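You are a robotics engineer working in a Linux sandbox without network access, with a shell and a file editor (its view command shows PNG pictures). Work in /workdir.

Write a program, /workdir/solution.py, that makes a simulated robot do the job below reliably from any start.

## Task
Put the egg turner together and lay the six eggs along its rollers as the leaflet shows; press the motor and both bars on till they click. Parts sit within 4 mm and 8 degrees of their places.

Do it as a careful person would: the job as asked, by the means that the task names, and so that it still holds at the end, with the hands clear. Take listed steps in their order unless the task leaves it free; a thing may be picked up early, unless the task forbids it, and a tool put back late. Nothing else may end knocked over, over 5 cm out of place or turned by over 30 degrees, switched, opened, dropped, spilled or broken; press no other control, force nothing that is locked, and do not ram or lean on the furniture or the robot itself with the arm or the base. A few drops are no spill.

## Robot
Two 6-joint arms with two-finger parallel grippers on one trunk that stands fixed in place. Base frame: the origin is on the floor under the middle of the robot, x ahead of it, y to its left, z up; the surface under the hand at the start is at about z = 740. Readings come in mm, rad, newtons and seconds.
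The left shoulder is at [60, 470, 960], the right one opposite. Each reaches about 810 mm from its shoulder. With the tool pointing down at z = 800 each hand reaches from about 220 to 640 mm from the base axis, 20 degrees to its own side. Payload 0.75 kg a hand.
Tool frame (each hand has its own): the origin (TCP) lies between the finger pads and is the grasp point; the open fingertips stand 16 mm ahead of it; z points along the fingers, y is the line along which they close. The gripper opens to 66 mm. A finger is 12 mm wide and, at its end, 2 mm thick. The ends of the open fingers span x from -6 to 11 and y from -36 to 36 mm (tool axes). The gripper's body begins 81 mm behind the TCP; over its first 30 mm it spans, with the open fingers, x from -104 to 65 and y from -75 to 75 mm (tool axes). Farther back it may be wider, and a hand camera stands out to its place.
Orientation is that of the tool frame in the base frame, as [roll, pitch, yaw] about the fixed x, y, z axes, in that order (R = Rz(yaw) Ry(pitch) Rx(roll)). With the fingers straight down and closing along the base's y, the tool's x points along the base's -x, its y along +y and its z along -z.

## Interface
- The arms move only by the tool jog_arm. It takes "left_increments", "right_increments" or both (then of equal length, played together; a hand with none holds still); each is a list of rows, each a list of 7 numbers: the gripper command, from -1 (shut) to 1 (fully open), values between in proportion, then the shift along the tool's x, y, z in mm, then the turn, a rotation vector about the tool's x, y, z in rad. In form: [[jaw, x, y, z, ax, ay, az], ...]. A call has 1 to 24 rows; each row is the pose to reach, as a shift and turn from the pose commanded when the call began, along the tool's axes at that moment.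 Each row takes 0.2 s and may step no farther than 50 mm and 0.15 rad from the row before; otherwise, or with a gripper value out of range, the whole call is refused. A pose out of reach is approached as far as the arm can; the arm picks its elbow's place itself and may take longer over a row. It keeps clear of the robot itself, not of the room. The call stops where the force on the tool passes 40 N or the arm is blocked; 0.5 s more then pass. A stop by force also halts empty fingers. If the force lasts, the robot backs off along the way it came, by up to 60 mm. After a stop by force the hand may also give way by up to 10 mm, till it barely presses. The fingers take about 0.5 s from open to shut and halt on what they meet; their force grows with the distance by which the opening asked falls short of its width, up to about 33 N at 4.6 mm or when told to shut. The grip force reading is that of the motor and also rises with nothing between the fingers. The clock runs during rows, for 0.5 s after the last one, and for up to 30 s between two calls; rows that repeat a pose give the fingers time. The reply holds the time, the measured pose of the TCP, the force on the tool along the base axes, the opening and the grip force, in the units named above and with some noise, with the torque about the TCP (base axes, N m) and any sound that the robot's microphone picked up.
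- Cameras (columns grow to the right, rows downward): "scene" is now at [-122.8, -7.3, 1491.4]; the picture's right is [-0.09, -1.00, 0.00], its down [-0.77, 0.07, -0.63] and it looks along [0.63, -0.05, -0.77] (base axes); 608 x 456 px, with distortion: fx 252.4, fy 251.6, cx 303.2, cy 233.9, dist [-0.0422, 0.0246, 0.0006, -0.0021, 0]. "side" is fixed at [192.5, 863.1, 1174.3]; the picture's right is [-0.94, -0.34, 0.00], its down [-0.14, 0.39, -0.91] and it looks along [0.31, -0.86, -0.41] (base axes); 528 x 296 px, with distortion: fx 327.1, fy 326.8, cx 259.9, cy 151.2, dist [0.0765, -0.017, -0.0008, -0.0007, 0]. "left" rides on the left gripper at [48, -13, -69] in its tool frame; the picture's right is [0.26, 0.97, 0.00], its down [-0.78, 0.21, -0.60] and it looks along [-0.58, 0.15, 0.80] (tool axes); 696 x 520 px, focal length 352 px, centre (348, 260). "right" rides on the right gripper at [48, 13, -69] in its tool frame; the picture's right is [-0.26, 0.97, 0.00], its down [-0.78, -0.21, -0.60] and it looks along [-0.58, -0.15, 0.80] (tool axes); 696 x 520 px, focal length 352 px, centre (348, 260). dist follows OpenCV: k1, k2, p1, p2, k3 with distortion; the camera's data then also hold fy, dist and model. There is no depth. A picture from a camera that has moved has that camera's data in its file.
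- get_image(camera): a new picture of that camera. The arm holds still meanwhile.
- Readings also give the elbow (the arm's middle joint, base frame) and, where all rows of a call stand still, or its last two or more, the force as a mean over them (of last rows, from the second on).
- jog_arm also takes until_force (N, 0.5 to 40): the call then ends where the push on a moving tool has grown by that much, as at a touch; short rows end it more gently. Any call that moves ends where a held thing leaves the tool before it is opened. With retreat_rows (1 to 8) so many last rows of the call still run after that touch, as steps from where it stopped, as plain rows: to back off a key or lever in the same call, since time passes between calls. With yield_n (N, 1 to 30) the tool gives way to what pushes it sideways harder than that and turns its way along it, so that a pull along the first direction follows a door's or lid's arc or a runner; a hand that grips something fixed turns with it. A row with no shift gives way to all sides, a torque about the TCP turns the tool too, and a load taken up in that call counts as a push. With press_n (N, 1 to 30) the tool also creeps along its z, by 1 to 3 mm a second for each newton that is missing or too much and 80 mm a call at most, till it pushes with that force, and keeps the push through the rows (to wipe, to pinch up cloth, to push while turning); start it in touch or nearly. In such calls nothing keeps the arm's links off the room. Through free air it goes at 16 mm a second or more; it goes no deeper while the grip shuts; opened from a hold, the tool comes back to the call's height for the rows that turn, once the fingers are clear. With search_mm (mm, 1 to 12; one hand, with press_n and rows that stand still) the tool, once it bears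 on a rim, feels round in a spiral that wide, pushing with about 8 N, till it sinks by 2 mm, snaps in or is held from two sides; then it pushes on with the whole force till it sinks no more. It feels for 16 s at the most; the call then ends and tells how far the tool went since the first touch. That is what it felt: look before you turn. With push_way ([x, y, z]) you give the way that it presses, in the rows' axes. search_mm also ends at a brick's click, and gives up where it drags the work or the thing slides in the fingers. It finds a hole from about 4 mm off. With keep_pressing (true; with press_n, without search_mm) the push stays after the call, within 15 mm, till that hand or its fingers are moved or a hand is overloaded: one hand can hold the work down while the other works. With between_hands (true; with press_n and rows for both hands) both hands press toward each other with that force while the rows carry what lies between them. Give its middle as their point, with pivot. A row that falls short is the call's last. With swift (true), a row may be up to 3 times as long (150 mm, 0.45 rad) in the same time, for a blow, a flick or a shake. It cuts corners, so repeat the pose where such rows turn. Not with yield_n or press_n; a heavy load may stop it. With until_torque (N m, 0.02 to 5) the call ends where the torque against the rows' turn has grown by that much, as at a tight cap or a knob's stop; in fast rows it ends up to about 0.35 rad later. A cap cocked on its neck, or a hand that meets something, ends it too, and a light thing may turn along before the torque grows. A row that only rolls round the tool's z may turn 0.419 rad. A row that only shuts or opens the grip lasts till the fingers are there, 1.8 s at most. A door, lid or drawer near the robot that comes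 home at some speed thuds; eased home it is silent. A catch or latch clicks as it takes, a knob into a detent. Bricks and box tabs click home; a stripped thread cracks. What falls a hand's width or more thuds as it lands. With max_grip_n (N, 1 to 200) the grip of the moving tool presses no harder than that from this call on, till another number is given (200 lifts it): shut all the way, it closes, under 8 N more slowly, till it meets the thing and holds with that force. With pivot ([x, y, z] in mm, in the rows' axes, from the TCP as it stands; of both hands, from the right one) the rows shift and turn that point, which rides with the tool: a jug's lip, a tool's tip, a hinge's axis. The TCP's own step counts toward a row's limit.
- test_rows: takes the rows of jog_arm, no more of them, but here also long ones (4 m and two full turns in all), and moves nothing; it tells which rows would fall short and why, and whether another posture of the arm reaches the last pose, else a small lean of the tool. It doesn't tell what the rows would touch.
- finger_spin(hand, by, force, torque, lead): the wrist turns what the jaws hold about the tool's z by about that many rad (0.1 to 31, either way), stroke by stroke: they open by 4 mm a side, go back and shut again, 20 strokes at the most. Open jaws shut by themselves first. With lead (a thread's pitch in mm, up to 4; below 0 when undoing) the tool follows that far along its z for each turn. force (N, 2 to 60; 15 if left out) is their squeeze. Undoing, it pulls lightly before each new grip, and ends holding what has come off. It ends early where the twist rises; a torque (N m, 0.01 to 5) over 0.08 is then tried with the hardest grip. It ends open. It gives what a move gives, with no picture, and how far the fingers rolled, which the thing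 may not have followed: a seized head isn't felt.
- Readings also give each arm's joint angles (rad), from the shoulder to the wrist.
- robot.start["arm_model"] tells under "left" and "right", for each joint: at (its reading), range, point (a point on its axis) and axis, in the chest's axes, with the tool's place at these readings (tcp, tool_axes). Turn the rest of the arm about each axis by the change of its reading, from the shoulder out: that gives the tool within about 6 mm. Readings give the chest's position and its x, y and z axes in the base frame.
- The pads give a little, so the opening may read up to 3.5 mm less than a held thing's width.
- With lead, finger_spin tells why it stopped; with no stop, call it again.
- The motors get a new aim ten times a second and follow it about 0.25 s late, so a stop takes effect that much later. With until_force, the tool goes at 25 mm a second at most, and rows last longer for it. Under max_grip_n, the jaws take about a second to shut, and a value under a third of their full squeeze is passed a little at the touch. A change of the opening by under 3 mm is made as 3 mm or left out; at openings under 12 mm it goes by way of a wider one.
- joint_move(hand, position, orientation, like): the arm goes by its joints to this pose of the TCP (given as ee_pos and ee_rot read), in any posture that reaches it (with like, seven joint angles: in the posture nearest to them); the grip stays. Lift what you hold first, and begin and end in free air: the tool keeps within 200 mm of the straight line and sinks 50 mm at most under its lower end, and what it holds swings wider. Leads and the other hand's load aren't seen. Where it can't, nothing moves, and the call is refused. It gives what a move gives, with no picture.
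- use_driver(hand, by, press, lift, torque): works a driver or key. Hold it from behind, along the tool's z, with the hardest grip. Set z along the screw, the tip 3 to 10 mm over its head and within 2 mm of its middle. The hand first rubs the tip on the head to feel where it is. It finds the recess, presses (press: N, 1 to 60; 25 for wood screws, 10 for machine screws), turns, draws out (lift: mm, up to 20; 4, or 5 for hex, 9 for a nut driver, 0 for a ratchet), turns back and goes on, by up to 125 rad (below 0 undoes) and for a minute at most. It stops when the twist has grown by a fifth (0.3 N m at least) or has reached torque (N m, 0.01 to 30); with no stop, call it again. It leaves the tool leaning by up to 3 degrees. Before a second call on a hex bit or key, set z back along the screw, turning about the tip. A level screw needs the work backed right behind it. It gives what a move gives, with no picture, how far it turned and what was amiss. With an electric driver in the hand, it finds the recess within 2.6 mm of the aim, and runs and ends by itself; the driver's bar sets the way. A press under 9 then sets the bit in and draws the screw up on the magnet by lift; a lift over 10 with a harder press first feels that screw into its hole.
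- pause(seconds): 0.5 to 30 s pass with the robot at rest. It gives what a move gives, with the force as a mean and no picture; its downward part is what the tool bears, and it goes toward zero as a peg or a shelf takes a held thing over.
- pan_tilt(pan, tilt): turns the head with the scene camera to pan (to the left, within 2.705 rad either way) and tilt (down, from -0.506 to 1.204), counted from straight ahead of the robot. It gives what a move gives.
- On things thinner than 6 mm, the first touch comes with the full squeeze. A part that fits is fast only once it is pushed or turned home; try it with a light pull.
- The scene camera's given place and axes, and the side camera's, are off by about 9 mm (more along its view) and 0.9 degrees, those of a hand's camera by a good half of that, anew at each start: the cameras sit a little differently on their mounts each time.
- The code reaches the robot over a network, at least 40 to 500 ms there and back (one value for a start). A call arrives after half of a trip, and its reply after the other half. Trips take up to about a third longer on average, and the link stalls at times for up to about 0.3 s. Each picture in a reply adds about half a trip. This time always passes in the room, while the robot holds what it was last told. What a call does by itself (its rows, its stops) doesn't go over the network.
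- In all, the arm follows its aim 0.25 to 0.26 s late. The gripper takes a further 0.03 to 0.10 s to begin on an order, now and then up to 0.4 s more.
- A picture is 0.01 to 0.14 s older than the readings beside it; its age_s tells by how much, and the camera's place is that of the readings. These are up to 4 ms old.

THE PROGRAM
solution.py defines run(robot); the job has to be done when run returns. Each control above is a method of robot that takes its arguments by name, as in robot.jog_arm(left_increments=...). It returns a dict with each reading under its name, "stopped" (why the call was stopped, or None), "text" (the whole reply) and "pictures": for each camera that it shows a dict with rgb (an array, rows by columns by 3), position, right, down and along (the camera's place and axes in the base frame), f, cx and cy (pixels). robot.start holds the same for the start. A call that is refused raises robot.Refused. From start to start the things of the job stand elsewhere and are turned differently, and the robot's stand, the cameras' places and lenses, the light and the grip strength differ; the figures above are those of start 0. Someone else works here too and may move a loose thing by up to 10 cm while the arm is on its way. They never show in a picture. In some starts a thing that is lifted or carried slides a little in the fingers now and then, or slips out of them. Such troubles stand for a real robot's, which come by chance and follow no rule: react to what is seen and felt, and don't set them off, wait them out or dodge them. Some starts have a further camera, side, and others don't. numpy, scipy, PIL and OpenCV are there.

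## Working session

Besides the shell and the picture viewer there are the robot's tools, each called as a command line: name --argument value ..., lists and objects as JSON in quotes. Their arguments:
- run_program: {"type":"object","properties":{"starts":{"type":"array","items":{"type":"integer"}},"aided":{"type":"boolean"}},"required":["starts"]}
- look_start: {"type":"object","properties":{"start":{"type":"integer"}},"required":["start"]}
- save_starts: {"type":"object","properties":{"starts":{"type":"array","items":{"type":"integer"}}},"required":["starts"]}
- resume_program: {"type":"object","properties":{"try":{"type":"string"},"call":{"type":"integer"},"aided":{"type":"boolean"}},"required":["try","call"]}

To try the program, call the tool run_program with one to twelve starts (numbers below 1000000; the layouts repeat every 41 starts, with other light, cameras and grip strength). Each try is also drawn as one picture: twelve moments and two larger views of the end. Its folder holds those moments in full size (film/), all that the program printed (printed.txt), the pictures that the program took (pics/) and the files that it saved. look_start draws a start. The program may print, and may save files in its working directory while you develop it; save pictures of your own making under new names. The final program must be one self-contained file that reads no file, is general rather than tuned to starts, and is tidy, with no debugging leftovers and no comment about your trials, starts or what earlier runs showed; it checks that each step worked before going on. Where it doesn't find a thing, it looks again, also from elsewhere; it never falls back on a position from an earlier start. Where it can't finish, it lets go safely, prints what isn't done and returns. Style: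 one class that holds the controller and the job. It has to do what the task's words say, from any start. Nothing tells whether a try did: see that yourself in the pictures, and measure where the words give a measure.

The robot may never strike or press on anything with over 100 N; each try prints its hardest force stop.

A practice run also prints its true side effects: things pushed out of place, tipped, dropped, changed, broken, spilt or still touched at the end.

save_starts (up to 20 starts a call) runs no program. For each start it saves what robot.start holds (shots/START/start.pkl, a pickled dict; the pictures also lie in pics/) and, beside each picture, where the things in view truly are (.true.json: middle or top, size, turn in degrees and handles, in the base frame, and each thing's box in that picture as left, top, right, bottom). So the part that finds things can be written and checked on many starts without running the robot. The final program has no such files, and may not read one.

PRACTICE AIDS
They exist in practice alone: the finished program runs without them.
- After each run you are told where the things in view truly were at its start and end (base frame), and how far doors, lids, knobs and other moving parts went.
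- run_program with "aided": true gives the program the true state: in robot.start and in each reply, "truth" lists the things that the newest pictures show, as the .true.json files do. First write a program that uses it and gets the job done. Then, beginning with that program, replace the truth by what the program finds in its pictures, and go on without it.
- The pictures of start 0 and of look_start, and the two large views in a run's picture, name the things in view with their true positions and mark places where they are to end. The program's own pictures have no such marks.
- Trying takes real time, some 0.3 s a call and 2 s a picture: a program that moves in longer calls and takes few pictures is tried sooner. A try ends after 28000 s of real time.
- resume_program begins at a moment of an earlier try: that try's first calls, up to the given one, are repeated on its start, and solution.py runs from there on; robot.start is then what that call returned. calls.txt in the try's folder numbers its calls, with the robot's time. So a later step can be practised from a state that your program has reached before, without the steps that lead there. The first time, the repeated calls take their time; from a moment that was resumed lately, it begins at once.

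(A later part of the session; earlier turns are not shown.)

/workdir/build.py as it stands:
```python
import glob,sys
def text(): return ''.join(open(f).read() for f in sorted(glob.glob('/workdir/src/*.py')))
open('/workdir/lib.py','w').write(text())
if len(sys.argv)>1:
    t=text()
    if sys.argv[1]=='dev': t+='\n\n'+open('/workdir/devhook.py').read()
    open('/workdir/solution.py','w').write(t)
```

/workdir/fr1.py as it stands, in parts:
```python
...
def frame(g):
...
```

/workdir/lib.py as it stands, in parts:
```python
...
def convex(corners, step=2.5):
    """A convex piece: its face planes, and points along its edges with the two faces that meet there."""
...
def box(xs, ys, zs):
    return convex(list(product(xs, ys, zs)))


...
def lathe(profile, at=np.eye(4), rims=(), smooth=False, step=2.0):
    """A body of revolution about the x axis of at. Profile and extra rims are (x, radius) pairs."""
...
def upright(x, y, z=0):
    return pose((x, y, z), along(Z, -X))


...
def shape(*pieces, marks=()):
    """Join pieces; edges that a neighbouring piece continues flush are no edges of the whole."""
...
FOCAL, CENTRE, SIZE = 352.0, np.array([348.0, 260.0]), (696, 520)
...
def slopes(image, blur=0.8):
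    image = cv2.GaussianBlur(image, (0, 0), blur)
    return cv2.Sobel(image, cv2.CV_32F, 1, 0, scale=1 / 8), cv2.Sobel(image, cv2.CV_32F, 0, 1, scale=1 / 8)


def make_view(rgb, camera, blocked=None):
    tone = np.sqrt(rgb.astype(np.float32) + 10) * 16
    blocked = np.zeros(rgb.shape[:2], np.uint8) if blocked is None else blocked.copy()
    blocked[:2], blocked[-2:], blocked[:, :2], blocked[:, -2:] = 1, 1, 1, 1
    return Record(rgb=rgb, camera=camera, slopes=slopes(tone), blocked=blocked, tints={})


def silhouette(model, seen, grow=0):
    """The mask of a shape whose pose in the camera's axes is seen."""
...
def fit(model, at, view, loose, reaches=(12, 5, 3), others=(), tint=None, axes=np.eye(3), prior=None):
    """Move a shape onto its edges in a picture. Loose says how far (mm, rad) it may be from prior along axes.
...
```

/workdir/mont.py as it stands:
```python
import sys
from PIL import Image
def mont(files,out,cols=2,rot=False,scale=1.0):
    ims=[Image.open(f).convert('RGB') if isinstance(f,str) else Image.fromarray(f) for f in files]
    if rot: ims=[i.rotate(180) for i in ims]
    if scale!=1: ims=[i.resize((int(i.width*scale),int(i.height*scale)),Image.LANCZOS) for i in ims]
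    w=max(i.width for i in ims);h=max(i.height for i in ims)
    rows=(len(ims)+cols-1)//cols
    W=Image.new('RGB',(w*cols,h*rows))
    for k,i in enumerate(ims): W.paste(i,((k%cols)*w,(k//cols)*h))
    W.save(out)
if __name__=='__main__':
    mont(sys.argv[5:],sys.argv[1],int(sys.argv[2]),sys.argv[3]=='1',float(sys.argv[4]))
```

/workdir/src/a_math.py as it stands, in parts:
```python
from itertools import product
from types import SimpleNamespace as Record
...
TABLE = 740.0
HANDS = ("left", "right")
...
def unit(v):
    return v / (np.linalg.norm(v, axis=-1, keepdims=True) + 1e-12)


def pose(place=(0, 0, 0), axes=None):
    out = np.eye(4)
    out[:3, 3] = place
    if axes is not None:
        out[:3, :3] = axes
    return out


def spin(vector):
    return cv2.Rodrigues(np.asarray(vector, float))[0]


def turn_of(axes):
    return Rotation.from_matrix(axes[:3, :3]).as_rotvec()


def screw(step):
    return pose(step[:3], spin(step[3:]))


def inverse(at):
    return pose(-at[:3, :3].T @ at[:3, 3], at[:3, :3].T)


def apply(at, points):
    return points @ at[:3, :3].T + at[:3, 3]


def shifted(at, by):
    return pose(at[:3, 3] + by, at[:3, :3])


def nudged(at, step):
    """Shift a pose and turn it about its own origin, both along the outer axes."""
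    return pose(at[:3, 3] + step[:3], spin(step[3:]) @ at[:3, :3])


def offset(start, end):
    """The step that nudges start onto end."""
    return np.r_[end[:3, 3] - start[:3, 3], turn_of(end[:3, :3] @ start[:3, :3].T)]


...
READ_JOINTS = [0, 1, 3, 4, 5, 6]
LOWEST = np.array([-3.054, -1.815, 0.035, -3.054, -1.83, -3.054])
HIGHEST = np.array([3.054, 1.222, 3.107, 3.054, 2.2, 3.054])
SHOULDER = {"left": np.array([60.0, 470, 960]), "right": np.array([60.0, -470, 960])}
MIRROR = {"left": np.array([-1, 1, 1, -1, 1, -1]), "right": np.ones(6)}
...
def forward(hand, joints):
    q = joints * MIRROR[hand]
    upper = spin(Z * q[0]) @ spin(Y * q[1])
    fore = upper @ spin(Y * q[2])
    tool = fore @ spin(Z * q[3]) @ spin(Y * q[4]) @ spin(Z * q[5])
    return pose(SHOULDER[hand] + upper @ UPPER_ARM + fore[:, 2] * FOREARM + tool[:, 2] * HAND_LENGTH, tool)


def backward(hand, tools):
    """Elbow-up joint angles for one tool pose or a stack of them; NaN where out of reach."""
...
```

View /workdir/v/a.png

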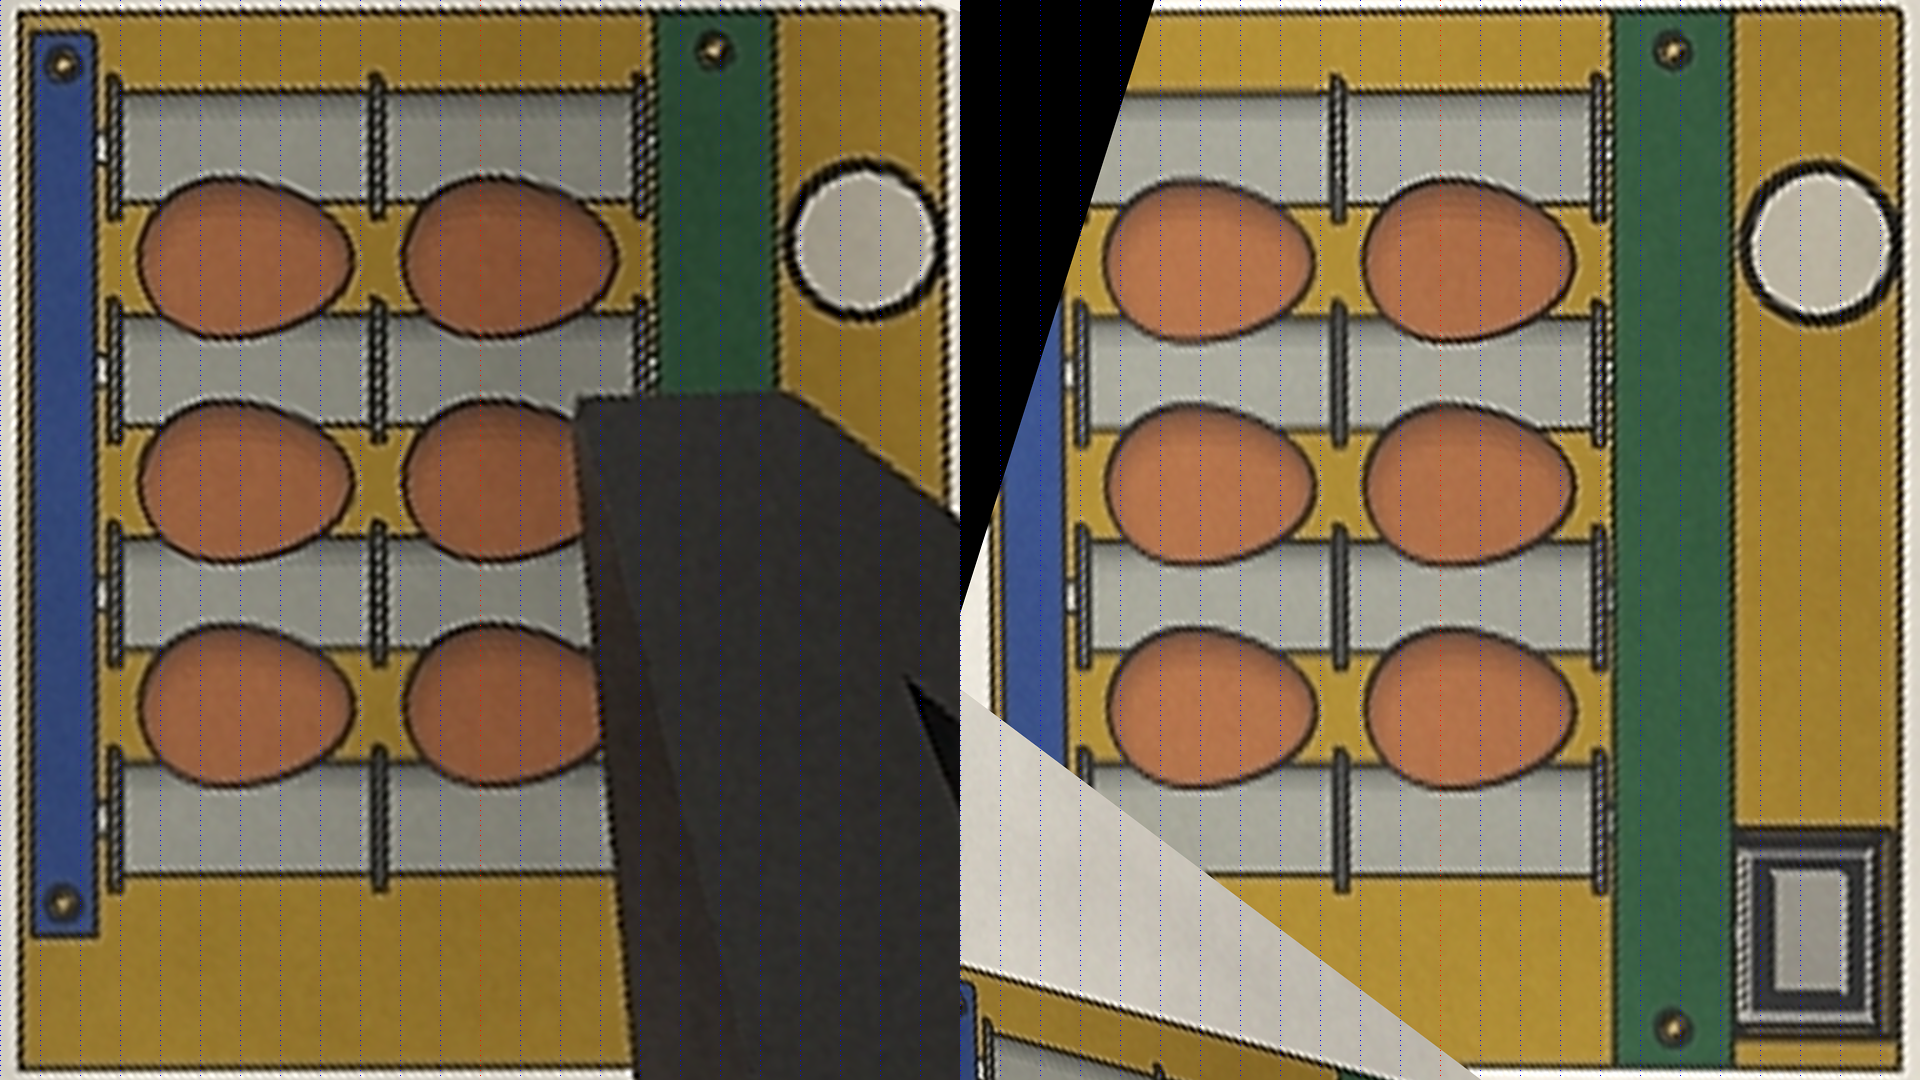

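```bash
cd /workdir
sed -i '/^JOINTS = /d' src/a_math.py
cat >> src/a_math.py <<'E'


def jacobian(hand, joints):
    """How the tool moves (mm, rad) for each joint."""
    now = forward(hand, joints)
    return np.array([offset(now, forward(hand, joints + 1e-5 * e)) / 1e-5 for e in np.eye(6)]).T


def strain(hand, tools):
    """How awkward tool poses are for an arm; infinite where it cannot work."""
    q = backward(hand, tools)
    room = np.minimum(q - WORK_LOWEST, WORK_HIGHEST - q)
    with np.errstate(invalid="ignore"):
        cost = (np.maximum(1 - room / [0.3, 0.1, 0.3, 0.5, 0.3, 0.5], 0) ** 2).sum(-1) + 0.1 * q[..., 3] ** 2
        return np.where((room > 0).all(-1), cost, np.inf)


def lag(hand, joints, sense):
    """How far the joints rest beyond their command, by sag and by friction against the sense of their last motion."""
    reach = np.linalg.norm(forward(hand, joints)[:2, 3] - SHOULDER[hand][:2])
    band = np.array([4, 1 + 0.035 * reach, 4, 3, 3, 5])
    sag = np.array([0, 3 + band[1], 8 * np.sin(joints[1] + joints[2]), 0, 0, 0])
    return (sag - band * sense) / 1000
E
python - <<'E'
import re
s=open('/workdir/src/a_math.py').read()
s=s.replace("""LOWEST = np.array([-3.054, -1.815, 0.035, -3.054, -1.83, -3.054])
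HIGHEST = np.array([3.054, 1.222, 3.107, 3.054, 2.2, 3.054])
""","""LOWEST = np.array([-3.05, -1.81, 0.21, -3.05, 0.05, -3.05])
HIGHEST = np.array([3.05, 1.22, 3.1, 3.05, 2.19, 3.05])
WORK_LOWEST = np.array([-1.0, -1.0, 0.45, -1.6, 0.3, -2.85])
WORK_HIGHEST = np.array([1.7, 1.19, 2.7, 1.6, 2.05, 2.85])
""")
open('/workdir/src/a_math.py','w').write(s)
E
cat > src/d_models.py <<'E'


# ---------------------------------------------------------------- the gripper

MOUNT = {"left": pose((49.5, -12.7, -69.9), spin((-0.5442, -0.4188, 1.2636))),
         "right": pose((48.3, 13.2, -69.9), spin((-0.4484, -0.5826, 1.7584)))}
FULL_OPENING = 66.0
PAD = np.array([3.5, 0, 16])


def stroke(start, end, count):
    start, end = np.array(start, float), np.array(end, float)
    return np.array([(start + (end - start) * (i + 0.5) / count, unit(end - start)) for i in range(count)])


@lru_cache(maxsize=None)
def fingers(opening):
    """Both wedge-shaped fingers; only the lines that show well in the hand's camera are kept."""
    pieces, marks = [], []
    for side in (-1, 1):
        points = np.array([(-1.5, 0, 15.24), (8.52, 0, 15.48), (-1.5, 1.55, 15.24), (8.52, 1.55, 15.48),
                           (-20.88, 5.37, -39.24), (18.88, 5.56, -38.28), (-20.88, 26, -39.24), (18.88, 26, -38.28),
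                           (2.22, 1.76, -2.22), (-10.88, 5.37, -39.0), (9.26, 5.56, -38.51)])
        points = (points + Y * opening / 2) * [1, side, 1]
        marks += [stroke(points[a], points[b], count)
                  for a, b, count in ((0, 1, 20), (1, 3, 3), (0, 4, 40), (1, 5, 40), (3, 7, 40), (8, 9, 24), (8, 10, 24))]
        root = [(x, side * (opening / 2 + y), z) for x, z in ((-21, -38), (19, -38), (-30, -81), (32, -50), (36, -81))
                for y in (5, 36)]
        pieces += [convex(points[:8]), convex(root)]
    for piece in pieces:
        piece.edges = piece.edges[:0]
    return shape(*pieces, marks=marks)


# ---------------------------------------------------------------- the parts, each in its own axes

AXLE_HEIGHT, GEAR_LINE = 28.0, 58.4
SLOTS = -70.0 + 28 * np.arange(7)
MOTOR_SLOT = -98.0
TUBE = (95.2, 74.2)
FAR_PEGS = ((GEAR_LINE, -122.2, 44.7), (GEAR_LINE, 122.2, 44.7))
NEAR_PEGS = ((-104.3, -91.2, 36.9), (-104.3, 119.2, 36.9))


def build_frame():
    floor = 8.5
    pieces = [box((-115.2, 115), (-132.1, 132.1), (0, floor))]
    for xs, ends, slots in (((-106.3, -100.2), (-91, 119), SLOTS[::2]), ((45.3, 51.5), (-115.2, 115.2), SLOTS),
                            ((65.3, 71.5), (-115.2, 115.2), [MOTOR_SLOT, *SLOTS])):
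        cuts = [ends[0], *(y + side for y in slots for side in (-4.45, 4.45)), ends[1]]
        pieces.append(box(xs, ends, (floor, 24.5)))
        pieces += [box(xs, cuts[k:k + 2], (24.5, 36.3)) for k in range(0, len(cuts), 2)]
    for x, y, z in FAR_PEGS + NEAR_PEGS:
        pieces += [box((x - 7.85, x + 7.85), (y - 7, y + 7), (floor, z)),
                   lathe([(0, 3.8), (9.8, 3.8), (11.3, 2.3)], upright(x, y, z))]
    pieces.append(lathe([(floor, 10), (34.3, 10)], upright(*TUBE), rims=[(34.3, 6.2), (32.4, 4.3)]))
    pieces += [box(xs, ys, (floor, 14)) for xs, ys in (((71.5, 113.6), (-124.3, -120.5)), ((71.5, 113.6), (-75.5, -71.7)),
                                                      ((109.8, 113.6), (-124.3, -71.7)))]
    return shape(*pieces)


FRAME = build_frame()
E
sed -i 's/^from itertools import product/from functools import lru_cache\nfrom itertools import product/' src/a_math.py
cat > src/e_colour.py <<'E'


# ---------------------------------------------------------------- colour maps (0 to 1)

def ramp(value, low, high):
    return np.clip((value - low) / (high - low), 0, 1)


def colour_map(view, name):
    if name not in view.tints:
        red, green, blue = cv2.split(cv2.GaussianBlur(view.rgb.astype(np.float32), (0, 0), 0.8) + 4)
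        view.tints[name] = COLOURS[name](red, green, blue).astype(np.float32)
    return view.tints[name]


def tint(view, name):
    return slopes(colour_map(view, name) * 100, 1.2)


COLOURS = {
    "dark": lambda r, g, b: np.exp(-(np.maximum(r, np.maximum(g, b)) / 58) ** 2),
    "yellow": lambda r, g, b: ramp(1 - b / g, 0.45, 0.6) * ramp(g / r, 0.55, 0.65) * ramp(r / g, 0.8, 0.9),
}


def blobs(view, name, least):
    """Pixel lists of the patches of a colour, largest first."""
    mask = ((colour_map(view, name) > 0.5) & (view.blocked == 0)).astype(np.uint8)
    count, labels, stats, _ = cv2.connectedComponentsWithStats(mask)
    order = [k for k in np.argsort(-stats[:, 4]) if k and stats[k, 4] >= least]
    return [np.argwhere(labels == k)[:, ::-1].astype(float) for k in order]


def on_plane(view, spots, height):
    rays = np.concatenate([(spots - CENTRE) / FOCAL, np.ones_like(spots[..., :1])], -1) @ view.camera[:3, :3].T
    return view.camera[:3, 3] + rays * (height - view.camera[2, 3]) / np.minimum(rays[..., 2:], -0.05)
E
cat > src/m_arm.py <<'E'


# ---------------------------------------------------------------- controller and job

def leaning(tilt, toward, heading):
    """Tool axes: fingers down with the camera's side toward heading, then tilted toward an azimuth."""
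    return spin(np.array([np.sin(toward), -np.cos(toward), 0]) * tilt) @ spin(Z * heading) @ np.diag([1.0, -1, -1])


ATTITUDES = np.array([pose(axes=leaning(*np.radians(angles))) for angles in product(
    range(0, 46, 9), range(0, 360, 30), range(0, 360, 15)) if angles[0] or not angles[1]])
CLEAR_HEIGHT = TABLE + 125


class Trouble(Exception):
    """A step did not work out."""


class EggTurner:
    def __init__(self, robot):
        self.robot = robot
        self.arms = {hand: Record(zero=np.zeros(6), mount=MOUNT[hand], sense=np.zeros(6), learned=np.zeros((2, 6)),
                                  jaw=1.0, held=None, command=None) for hand in HANDS}
        self.frame = None
        self.sounds = ""
        self.take_readings(robot.start)

    # ------------------------------------------------------------ moving

    def take_readings(self, reply):
        for hand, arm in self.arms.items():
            axes = Rotation.from_euler("xyz", reply[f"{hand}_ee_rot"]).as_matrix()
            arm.read = backward(hand, pose(reply[f"{hand}_ee_pos"], axes))
            arm.opening = reply[f"{hand}_grip_width"]
            arm.force = np.array(reply.get(f"{hand}_mean force", reply[f"{hand}_ft_force"]))

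    def tool(self, hand):
        """Where the tool truly is."""
        return forward(hand, self.arms[hand].read + self.arms[hand].zero)

    def take_command(self, hand):
        """Make the commanded pose a known one by a short joint move in free air."""
        arm = self.arms[hand]
        joints = arm.read - np.eye(6)[1] * 0.04
        at = forward(hand, joints)
        self.take_readings(self.robot.joint_move(
            hand=hand, position=at[:3, 3].tolist(), orientation=Rotation.from_matrix(at[:3, :3]).as_euler("xyz").tolist(),
            like=np.insert(joints, 2, 0).tolist()))
        arm.command = joints

    def play(self, hand, commands, **options):
        """Send joint commands as rows of tool poses. Returns whether they all ran."""
        arm = self.arms[hand]
        rows = []
        for start, end in zip([arm.command, *commands], commands):
            end = np.clip(end, LOWEST, HIGHEST)
            start = rows[-1] if rows else start
            step = jacobian(hand, (start + end) / 2) @ (end - start)
            count = int(max(np.linalg.norm(step[:3]) / 44, np.linalg.norm(step[3:]) / 0.135, np.abs(end - start).max() / 0.2))
            rows += list(np.linspace(start, end, count + 2)[1:])
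        for batch in np.array_split(rows, (len(rows) + 23) // 24):
            back = inverse(forward(hand, arm.command))
            steps = [back @ forward(hand, joints) for joints in batch]
            increments = [[arm.jaw, *step[:3, 3].tolist(), *turn_of(step).tolist()] for step in steps]
            reply = self.robot.jog_arm(**{f"{hand}_increments": increments}, **options)
            self.take_readings(reply)
            self.sounds += reply["text"].lower()
            arm.command = arm.read.copy() if reply["stopped"] else batch[-1]
            if reply["stopped"]:
                return False
        return True

    def follow(self, hand, path, touch=False):
        """Follow true joint angles, allowing for sag and friction, and learn from where the arm comes to rest."""
        arm = self.arms[hand]
        last, commands = arm.read, []

        def command_for(joints):
            share = (arm.sense + 1) / 2
            return joints - lag(hand, joints, arm.sense) - share * arm.learned[1] - (1 - share) * arm.learned[0]

        path = np.array(path) - arm.zero
        early = path[min(2, len(path) - 1)] - last
        sense = np.clip(arm.sense + early / 0.004, -1, 1)
        if abs(sense[1] - arm.sense[1]) > 1:
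            arm.sense = sense
            commands.append(command_for(last))
        for joints in path:
            arm.sense = np.clip(arm.sense + (joints - last) / 0.004, -1, 1)
            commands.append(command_for(joints))
            last = joints
        if not self.play(hand, commands + commands[-1:]):
            raise Trouble(f"the {hand} arm was stopped")
        if not touch:
            miss = np.clip(arm.read - last, -0.012, 0.012) * 0.75
            miss[1] *= abs(arm.sense[1]) > 0.9
            share = np.array([1 - arm.sense, 1 + arm.sense]) / 2
            arm.learned = np.clip(arm.learned + miss * share / (share ** 2).sum(0), -0.02, 0.02)

    def glide(self, hand, target, speed=12.0, touch=False):
        """Move in a straight line, by at most speed mm a row, and slow down at the end."""
        start = self.tool(hand)
        step = offset(start, target)
        length = max(np.linalg.norm(step[:3]), 150 * np.linalg.norm(step[3:]), 0.01)
        left = [0.0]
        while left[-1] + min(speed, 1.2 + 0.5 * left[-1]) < length:
            left.append(left[-1] + min(speed, 1.2 + 0.5 * left[-1]))
        path = backward(hand, np.array([nudged(start, step * (1 - rest / length)) for rest in left[::-1]]))
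        if np.isnan(path).any():
            raise Trouble(f"the {hand} arm cannot reach that far")
        self.follow(hand, path, touch)

    def travel(self, hand, target):
        """Swing through free air to a pose, never sinking below the straight line."""
        arm = self.arms[hand]
        start, end = arm.read + arm.zero, backward(hand, target)
        count = int(np.abs(end - start) @ [14, 10, 8, 5, 5, 6]) + 3
        shares = np.linspace(0, 1, count + 1)[1:]
        shares = 0.4 * shares + 0.6 * (1 - np.cos(np.pi * shares)) / 2
        path = []
        for share, height in zip(shares, np.interp(shares, (0, 1), (self.tool(hand)[2, 3], target[2, 3]))):
            joints = start + (end - start) * share
            at = forward(hand, joints)
            raised = backward(hand, shifted(at, Z * max(height - at[2, 3], 0)))
            path.append(joints if np.isnan(raised).any() else raised)
        arm.learned *= 0.6
        self.follow(hand, path)

    def rise(self, hand, height):
        """Lift straight up, drawing in toward the shoulder where the arm is too short for that."""
        now = self.tool(hand)
        if now[2, 3] < height - 5:
            self.glide(hand, self.above(hand, now, height), speed=20)

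    @staticmethod
    def above(hand, at, height):
        at = shifted(at, Z * max(height - at[2, 3], 0))
        inward = unit((SHOULDER[hand] - at[:3, 3]) * [1, 1, 0])
        for _ in range(40):
            if backward(hand, at)[2] > 0.4:
                break
            at = shifted(at, inward * 3)
        return at

    def go(self, hand, target):
        """Go to a pose over the top of everything on the table."""
        self.park(HANDS[hand == "left"])
        self.rise(hand, CLEAR_HEIGHT)
        self.travel(hand, self.above(hand, target, CLEAR_HEIGHT))
        if target[2, 3] < CLEAR_HEIGHT:
            self.glide(hand, target, speed=20)

    def park(self, hand):
        rest = pose((300, np.sign(SHOULDER[hand][1]) * 500, TABLE + 250), leaning(0, 0, np.pi))
        if np.linalg.norm(self.tool(hand)[:3, 3] - rest[:3, 3]) > 60:
            self.rise(hand, CLEAR_HEIGHT)
            self.travel(hand, rest)

    # ------------------------------------------------------------ looking

    def look(self, hand):
        arm = self.arms[hand]
        picture = self.robot.get_image(camera=hand)["pictures"][hand]
        axes = Rotation.from_matrix(np.c_[picture["right"], picture["down"], picture["along"]]).as_matrix()
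        arm.read = backward(hand, pose(picture["position"], axes) @ inverse(MOUNT[hand]))
        blocked = silhouette(fingers(round(arm.opening)), inverse(arm.mount), grow=4)
        view = make_view(picture["rgb"], self.tool(hand) @ arm.mount, blocked)
        view.hand, view.read = hand, arm.read
        return view

    def vantage(self, hand, target, away, wish):
        """A tool pose near the wished attitude from which the target shows above the fingers."""
        spot = apply(self.arms[hand].mount, unit(np.array([0, -0.42, 1])) * away)
        tools = ATTITUDES.copy()
        tools[:, :3, 3] = target - ATTITUDES[:, :3, :3] @ spot
        tools[:, 2, 3] = np.maximum(tools[:, 2, 3], CLEAR_HEIGHT)
        cost = strain(hand, tools) + 3 * (3 - np.einsum("nij,ij->n", tools[:, :3, :3], wish))
        if not np.isfinite(cost.min()):
            nearer = target + 20 * unit((SHOULDER[hand] - target) * [1, 1, 0])
            return self.vantage(hand, nearer, away, wish)
        return tools[cost.argmin()]

    # ------------------------------------------------------------ calibration

    def calibrate_mount(self, hand, views):
        """Find how the camera sits on the gripper from where it sees the open fingers."""
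        model, found = fingers(round(self.arms[hand].opening)), []
        loose = (5, 5, 6, 0.006, 0.006, 0.006)
        for view in views:
            bare = make_view(view.rgb, MOUNT[hand])
            starts = [np.eye(4), *(pose(way * 7) for way in (X, -X, Z, -Z))] if not found else [found[-1].at]
            tries = [fit(model, start, bare, loose, (40, 20, 10), tint=tint(bare, "dark"), prior=np.eye(4)).at
                     for start in starts] + starts
            best = max((fit(model, at, bare, loose, (10, 5, 3), prior=np.eye(4)) for at in tries), key=lambda r: r.score)
            if best.score > 0.8:
                found.append(best)
        if found:
            self.arms[hand].mount = inverse(screw(np.median([offset(np.eye(4), r.at) for r in found], 0))) @ MOUNT[hand]
        return bool(found)

    @staticmethod
    def find_frame(view, near=None):
        """Fit the frame to a picture from afar, starting at its yellow patch and at an earlier guess."""
        starts = [] if near is None else [near]
        for patch in blobs(view, "yellow", 6000)[:1]:
            corners = on_plane(view, cv2.convexHull(patch.astype(np.float32))[:, 0], TABLE + 15)
            starts.append(pose([*(corners.min(0) + corners.max(0))[:2] / 2, TABLE]))
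        results = [Record(score=0, at=near)]
        for start in starts:
            rough = fit(FRAME, start, view, (25, 25, 15, 0.1, 0.1, 0.1), (80, 60, 40, 20, 10), tint=tint(view, "yellow"))
            results.append(fit(FRAME, rough.at, view, (10, 10, 10, 0.05, 0.05, 0.05), (8, 4, 3)))
        return max(results, key=lambda r: r.score)

    def solve_arms(self, sightings):
        """Find the joints' zero errors and the frame's place that agree with all sightings of the frame."""
        def frame_at(values):
            return pose((*values[12:14], TABLE), spin(Z * values[14]))

        def misses(values):
            out = [values[:12] / 0.05, values[14:] / 0.03]
            for hand, read, seen, weight in sightings:
                camera = forward(hand, read + values[6 * HANDS.index(hand):][:6]) @ self.arms[hand].mount
                out.append(weight @ offset(frame_at(values), camera @ seen))
            return np.concatenate(out)

        start = np.r_[self.arms["left"].zero, self.arms["right"].zero, self.frame[:2, 3], 0]
        values = least_squares(misses, start, loss="soft_l1", x_scale="jac").x
        self.arms["left"].zero, self.arms["right"].zero, self.frame = values[:6], values[6:12], frame_at(values)

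    def calibrate(self):
        """Let each hand look at the frame from several sides, and correct its readings by what it sees."""
        sightings = []
        for hand in HANDS:
            self.take_command(hand)
        for hand in HANDS[::-1]:
            side, views, good = np.sign(SHOULDER[hand][1]), [], 0
            for shift in (0, 150, -150):
                self.go(hand, self.vantage(hand, np.array([470, side * 40 + shift, TABLE]), 340, leaning(0, 0, side * 1.9)))
                views.append(self.look(hand))
                if self.calibrate_mount(hand, views):
                    views[-1].camera = self.tool(hand) @ self.arms[hand].mount
                    views[-1].blocked = silhouette(fingers(FULL_OPENING), inverse(self.arms[hand].mount), grow=4)
                found = self.find_frame(views[-1], self.frame)
                if found.at is not None:
                    self.frame = self.frame if sightings else pose((*found.at[:2, 3], TABLE))
                    break
            else:
                raise Trouble("the frame is not to be seen")
            stations = ((330, 0, 0, 110), (300, 20, -60, 180), (230, 20, 0, 45), (200, 25, -100, 120),
                        (210, 0, 0, 200), (190, 30, -20, 150), (280, 10, 0, 70), (260, 10, -60, 150))
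            for away, tilt, toward, heading in stations:
                wish = leaning(*np.radians([tilt, side * toward, side * heading]))
                self.go(hand, self.vantage(hand, self.frame[:3, 3] + Y * side * (330 - away) / 3, away, wish))
                view = self.look(hand)
                views.append(view)
                found = self.find_frame(view, self.frame)
                if found.score > 0.68:
                    spread = np.linalg.inv(found.information) + np.diag([0.3] * 3 + [0.001] * 3) ** 2
                    sightings.append((hand, view.read, inverse(view.camera) @ found.at,
                                      np.linalg.cholesky(np.linalg.inv(spread)).T))
                    self.solve_arms(sightings)
                    good += 1
                if good == 6:
                    break
            if good < 3 or not self.calibrate_mount(hand, views):
                raise Trouble(f"the {hand} camera could not be calibrated")
            self.solve_arms(sightings)
E
python build.py && cat > solution.py <<'E'
import sys; sys.path.insert(0,'/workdir')
from dv import *
import lib
def run(robot):
    e=EggTurner(robot);V=[];look=e.look;tag=['cal']
    def lk(h):
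        v=look(h);V.append(dict(tag=tag[0],hand=h,read=v.read,rgb=cv2.imencode('.png',v.rgb)[1],opening=e.arms[h].opening));return v
    e.look=lk;ff=e.find_frame
    def f2(v,n=None):
        r=ff(v,n);print(v.hand,round(r.score,2),None if r.at is None else offset(pose((0,0,740)),r.at)*[1,1,1,57,57,57]);return r
    e.find_frame=f2
    try:
        t=time.time();e.calibrate();print(time.time()-t,e.frame[:3,3],turn_of(e.frame)*57,[(np.degrees(a.zero),a.mount[:3,3]) for a in e.arms.values()])
        tag[0]='survey'
        for h in('left','right'):
            side=np.sign(SHOULDER[h][1])
            for y in (20,170,320,470,620):
                e.go(h,e.vantage(h,np.array([490,side*y,TABLE]),330,leaning(.2,side*np.pi/2,side*np.pi/2)));e.look(h)
        tr=robot.start['truth'];done=set()
        if CLOSE:
          y0=e.frame[1,3];tr=tr+[dict(name='blue',centre=[280,y0+300,747]),dict(name='rack',centre=[450,y0+280,760]),dict(name='grack',centre=[580,y0+280,760]),dict(name='board',centre=[500,y0-260,745]),dict(name='stand',centre=[350,y0-310,750])]
          for h in('right','left'):
            for t in sorted(tr,key=lambda t:np.hypot(*(t['centre'][:2]-SHOULDER[h][:2]))):
                c=np.array(t['centre'],float)
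                if t['name'] in done or (c[1]>e.frame[1,3]+100)!=(h=='left'):continue
                done.add(t['name']);tag[0]=t['name']
                for hd,tl in((180,0),(90,15),(-90,15),(20,25),(140,35)):
                    T=e.vantage(h,c,250 if 'bar' in t['name'] or t['name'] in('blue','rack','board') else 170,leaning(*np.radians([tl,hd+180,hd])))
                    e.go(h,T);e.look(h)
          tag[0]='gripper';e.park('left');e.park('right')
          for hd in range(-150,151,50):
            e.travel('right',pose((430,-110,930),leaning(0,0,np.radians(hd+200))))
            if hd==-150:
                T=pose((380,160,960),leaning(np.radians(45),np.radians(-80),np.radians(100)));print(backward('left',T));e.travel('left',T)
            e.look('left');V[-1]['other']=e.tool('right')
    finally:
        pickle.dump(dict(views=V,arms=e.arms and {h:(a.zero,a.mount) for h,a in e.arms.items()},frame=e.frame,truth=robot.start['truth']),open('data.pkl','wb'))
CLOSE=True
E
python -c "
from dv import *
print(len(ATTITUDES))
e=EggTurner(Record(start=pickle.load(open('shots/0/start.pkl','rb'))))
for h in HANDS:
  side=np.sign(SHOULDER[h][1])
  for y in (20,170,320,470,620):
    T=e.vantage(h,np.array([490,side*y,TABLE]),330,leaning(.2,side*np.pi/2,side*np.pi/2));print(T[:3,3],T[:3,2],backward(h,T))
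"
```

```text
1464
[448.72  66.5  984.24] [ 0.14 -0.08 -0.99] [ 0.82  0.66  0.84 -0.05  1.49 -0.75]
[462.73 162.89 990.45] [ 0.08  0.14 -0.99] [ 0.71  0.57  0.98 -0.15  1.62 -0.86]
[482.44 307.52 991.61] [ 0.    0.16 -0.99] [ 0.43  0.38  1.29 -0.14  1.54 -1.13]
[482.44 457.52 991.61] [ 0.    0.16 -0.99] [ 0.1   0.24  1.5  -0.16  1.43 -1.44]
[482.44 607.52 991.61] [ 0.    0.16 -0.99] [-0.25  0.27  1.44 -0.15  1.39 -1.79]
[449.21 -67.63 984.23] [ 0.14  0.08 -0.99] [ 0.82  0.66  0.85 -0.05  1.49 -0.75]
[ 463.21 -164.01  990.66] [ 0.08 -0.14 -0.99] [ 0.71  0.56  0.99 -0.15  1.62 -0.87]
[ 482.93 -308.64  991.8 ] [-0.   -0.16 -0.99] [ 0.43  0.38  1.29 -0.14  1.54 -1.13]
[ 482.93 -458.64  991.8 ] [-0.   -0.16 -0.99] [ 0.1   0.24  1.49 -0.16  1.43 -1.45]
[ 482.93 -608.64  991.8 ] [-0.   -0.16 -0.99] [-0.25  0.28  1.44 -0.15  1.39 -1.79]
```

run_program --starts '[2,15]' --aided true

```text
start 2: the program ran to its end; ended at 661 s after 249 calls; force stops 0; side effects: none; picture: runs/010_start2/film.png
truly, at the start (base frame, mm): egg roller middle [488.0, 473.0, 758.0], turned 62.0 degrees; egg roller middle [443.0, 298.0, 768.0], turned -90.0 degrees; egg roller middle [443.0, 251.0, 768.0], turned -90.0 degrees; egg roller middle [443.0, 202.0, 768.0], turned -90.0 degrees; idler gear middle [580.0, 412.0, 752.0], turned 75.0 degrees; idler gear middle [624.0, 87.0, 753.0], turned -116.0 degrees; idler gear middle [622.0, 167.0, 753.0], turned -127.0 degrees; dial thermometer middle [485.0, -336.0, 766.0], turned 165.0 degrees; pullet egg middle [652.0, -112.0, 760.0], turned 155.0 degrees; pullet egg middle [482.0, -483.0, 760.0], turned 156.0 degrees; pullet egg middle [375.0, -399.0, 760.0], turned 82.0 degrees; pullet egg middle [694.0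, -351.0, 760.0], turned 76.0 degrees; pullet egg middle [497.0, -207.0, 767.0], turned -140.0 degrees; pullet egg middle [463.0, -402.0, 760.0], turned 98.0 degrees; turner motor middle [332.0, -231.0, 761.0], turned 42.0 degrees; wide gear bar middle [294.0, 11.0, 747.0], turned -91.0 degrees
truly, at the end (base frame, mm): egg roller middle [488.0, 473.0, 758.0], turned 62.0 degrees; egg roller middle [443.0, 298.0, 768.0], turned -90.0 degrees; egg roller middle [443.0, 251.0, 768.0], turned -90.0 degrees; egg roller middle [443.0, 202.0, 768.0], turned -90.0 degrees; idler gear middle [580.0, 412.0, 752.0], turned 75.0 degrees; idler gear middle [624.0, 87.0, 753.0], turned -116.0 degrees; idler gear middle [622.0, 167.0, 753.0], turned -127.0 degrees; dial thermometer middle [485.0, -336.0, 766.0], turned 165.0 degrees; pullet egg middle [652.0, -112.0, 760.0], turned 155.0 degrees; pullet egg middle [482.0, -483.0, 760.0], turned 156.0 degrees; pullet egg middle [375.0, -399.0, 760.0], turned 82.0 degrees; pullet egg middle [694.0, -351.0, 760.0], turned 76.0 degrees; pullet egg middle [497.0, -207.0, 767.0], turned -140.0 degrees; pullet egg middle [463.0, -402.0, 760.0], turned 98.0 degrees; turner motor middle [332.0, -231.0, 761.0], turned 42.0 degrees; wide gear bar middle [294.0, 11.0, 747.0], turned -91.0 degrees
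right 0.84 [460.28  -7.88  -4.54  -1.14   0.47   2.34]
right 0.94 [461.91  -7.75  -4.1   -1.25   0.48   2.3 ]
right 0.94 [476.47  -6.19   0.26  -0.06  -0.18   0.13]
right 0.96 [468.49   2.57   0.66   0.11   0.    -0.26]
right 0.88 [470.86   0.23   0.55   0.05   0.1    0.13]
right 0.92 [471.7   -1.07  -0.06  -0.06  -0.2    0.03]
right 0.93 [471.7   -0.48  -0.17  -0.02  -0.11   0.09]
left 0.8 [478.43  16.51  -9.93   4.32  -3.6   -2.81]
left 0.93 [480.76  14.86  -6.75   4.16  -3.71  -2.49]
left 0.92 [470.69   0.18  -0.6    0.04  -0.07   0.24]
left 0.95 [470.46  -0.75   0.07   0.06   0.09   0.39]
left 0.88 [470.67  -0.69   0.38  -0.29   0.01   0.02]
left 0.91 [470.1   -0.23   0.31   0.05  -0.18   0.17]
left 0.89 [470.18   0.6   -0.36   0.01  -0.15   0.14]
64.57346224784851 [470.42  -0.54 740.  ] [0.   0.   0.19] [(array([-2.13, -0.45,  0.25,  5.33, -0.39,  0.68]), array([ 41.53, -14.95, -70.48])), (array([-0.04, -0.06, -0.05,  0.08, -1.3 ,  1.99]), array([ 42.7 ,   8.7 , -60.16]))]
[ 0.52  0.08  2.03  0.96  0.72 -1.52]

start 15: the program ran to its end; ended at 768 s after 249 calls; force stops 0; side effects: none; picture: runs/010_start15/film.png
truly, at the start (base frame, mm): egg roller middle [512.0, 326.0, 762.0], turned -22.0 degrees; egg roller middle [443.0, 198.0, 768.0], turned -90.0 degrees; egg roller middle [443.0, 151.0, 768.0], turned -90.0 degrees; egg roller middle [443.0, 102.0, 768.0], turned -90.0 degrees; idler gear middle [422.0, 324.0, 753.0], turned 95.0 degrees; idler gear middle [696.0, 221.0, 752.0], turned 17.0 degrees; idler gear middle [617.0, -112.0, 753.0], turned 93.0 degrees; dial thermometer middle [346.0, -472.0, 760.0], turned -176.0 degrees; pullet egg middle [462.0, -436.0, 767.0], turned 95.0 degrees; pullet egg middle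 [602.0, -354.0, 759.0], turned 135.0 degrees; pullet egg middle [391.0, -303.0, 759.0], turned 114.0 degrees; pullet egg middle [627.0, -207.0, 760.0], turned -88.0 degrees; pullet egg middle [366.0, -544.0, 760.0], turned 119.0 degrees; pullet egg middle [514.0, -529.0, 760.0], turned -112.0 degrees; turner motor middle [305.0, -326.0, 761.0], turned -5.0 degrees; wide gear bar middle [279.0, -102.0, 747.0], turned -87.0 degrees
truly, at the end (base frame, mm): egg roller middle [512.0, 326.0, 762.0], turned -22.0 degrees; egg roller middle [443.0, 198.0, 768.0], turned -90.0 degrees; egg roller middle [443.0, 151.0, 768.0], turned -90.0 degrees; egg roller middle [443.0, 102.0, 768.0], turned -90.0 degrees; idler gear middle [422.0, 324.0, 753.0], turned 95.0 degrees; idler gear middle [696.0, 221.0, 752.0], turned 17.0 degrees; idler gear middle [617.0, -112.0, 753.0], turned 93.0 degrees; dial thermometer middle [346.0, -472.0, 760.0], turned -176.0 degrees; pullet egg middle [462.0, -436.0, 767.0], turned 95.0 degrees; pullet egg middle [602.0, -354.0, 759.0], turned 135.0 degrees; pullet egg middle [391.0, -303.0, 759.0], turned 114.0 degrees; pullet egg middle [627.0, -207.0, 760.0], turned -88.0 degrees; pullet egg middle [366.0, -544.0, 760.0], turned 119.0 degrees; pullet egg middle [514.0, -529.0, 760.0], turned -112.0 degrees; turner motor middle [305.0, -326.0, 761.0], turned -5.0 degrees; wide gear bar middle [279.0, -102.0, 747.0], turned -87.0 degrees
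right 0.45 [ 476.81 -102.35    7.22   -8.22   -5.47   -2.87]
right 0.91 [ 482.07 -107.25   -2.96   -2.54   -3.71    0.32]
right 0.92 [453.34 -90.27  -0.06   0.19   0.05   0.34]
right 0.96 [457.18 -93.27   0.46   0.24   0.29   0.36]
right 0.87 [458.77 -97.38   0.11  -0.01  -0.12   0.69]
right 0.93 [458.27 -96.34   0.65   0.26   0.06   0.61]
right 0.92 [458.85 -96.36  -0.11   0.     0.09   0.47]
left 0.77 [ 480.95 -106.31    0.01   -0.13   -3.12    0.66]
left 0.84 [ 476.2  -109.79    4.12   -0.88   -2.63    0.49]
left 0.87 [458.92 -97.73   0.24   0.17  -0.31   0.52]
left 0.87 [460.32 -98.6    0.38  -0.14  -0.09   0.46]
left 0.83 [460.99 -98.99   0.46  -0.13  -0.06   0.18]
left 0.84 [460.21 -98.26   0.19   0.12  -0.28   0.3 ]
left 0.86 [460.41 -97.89  -0.01   0.08  -0.21   0.31]
71.62977433204651 [460.37 -98.63 740.  ] [0.   0.   0.34] [(array([-0.87, -0.57,  0.57,  2.05,  2.24, -1.11]), array([ 42.25,  -7.41, -59.35])), (array([-1.72, -0.39,  0.44,  4.59,  1.27, -1.19]), array([ 48.29,  12.02, -67.26]))]
[ 0.52  0.08  2.03  0.96  0.72 -1.52]
```

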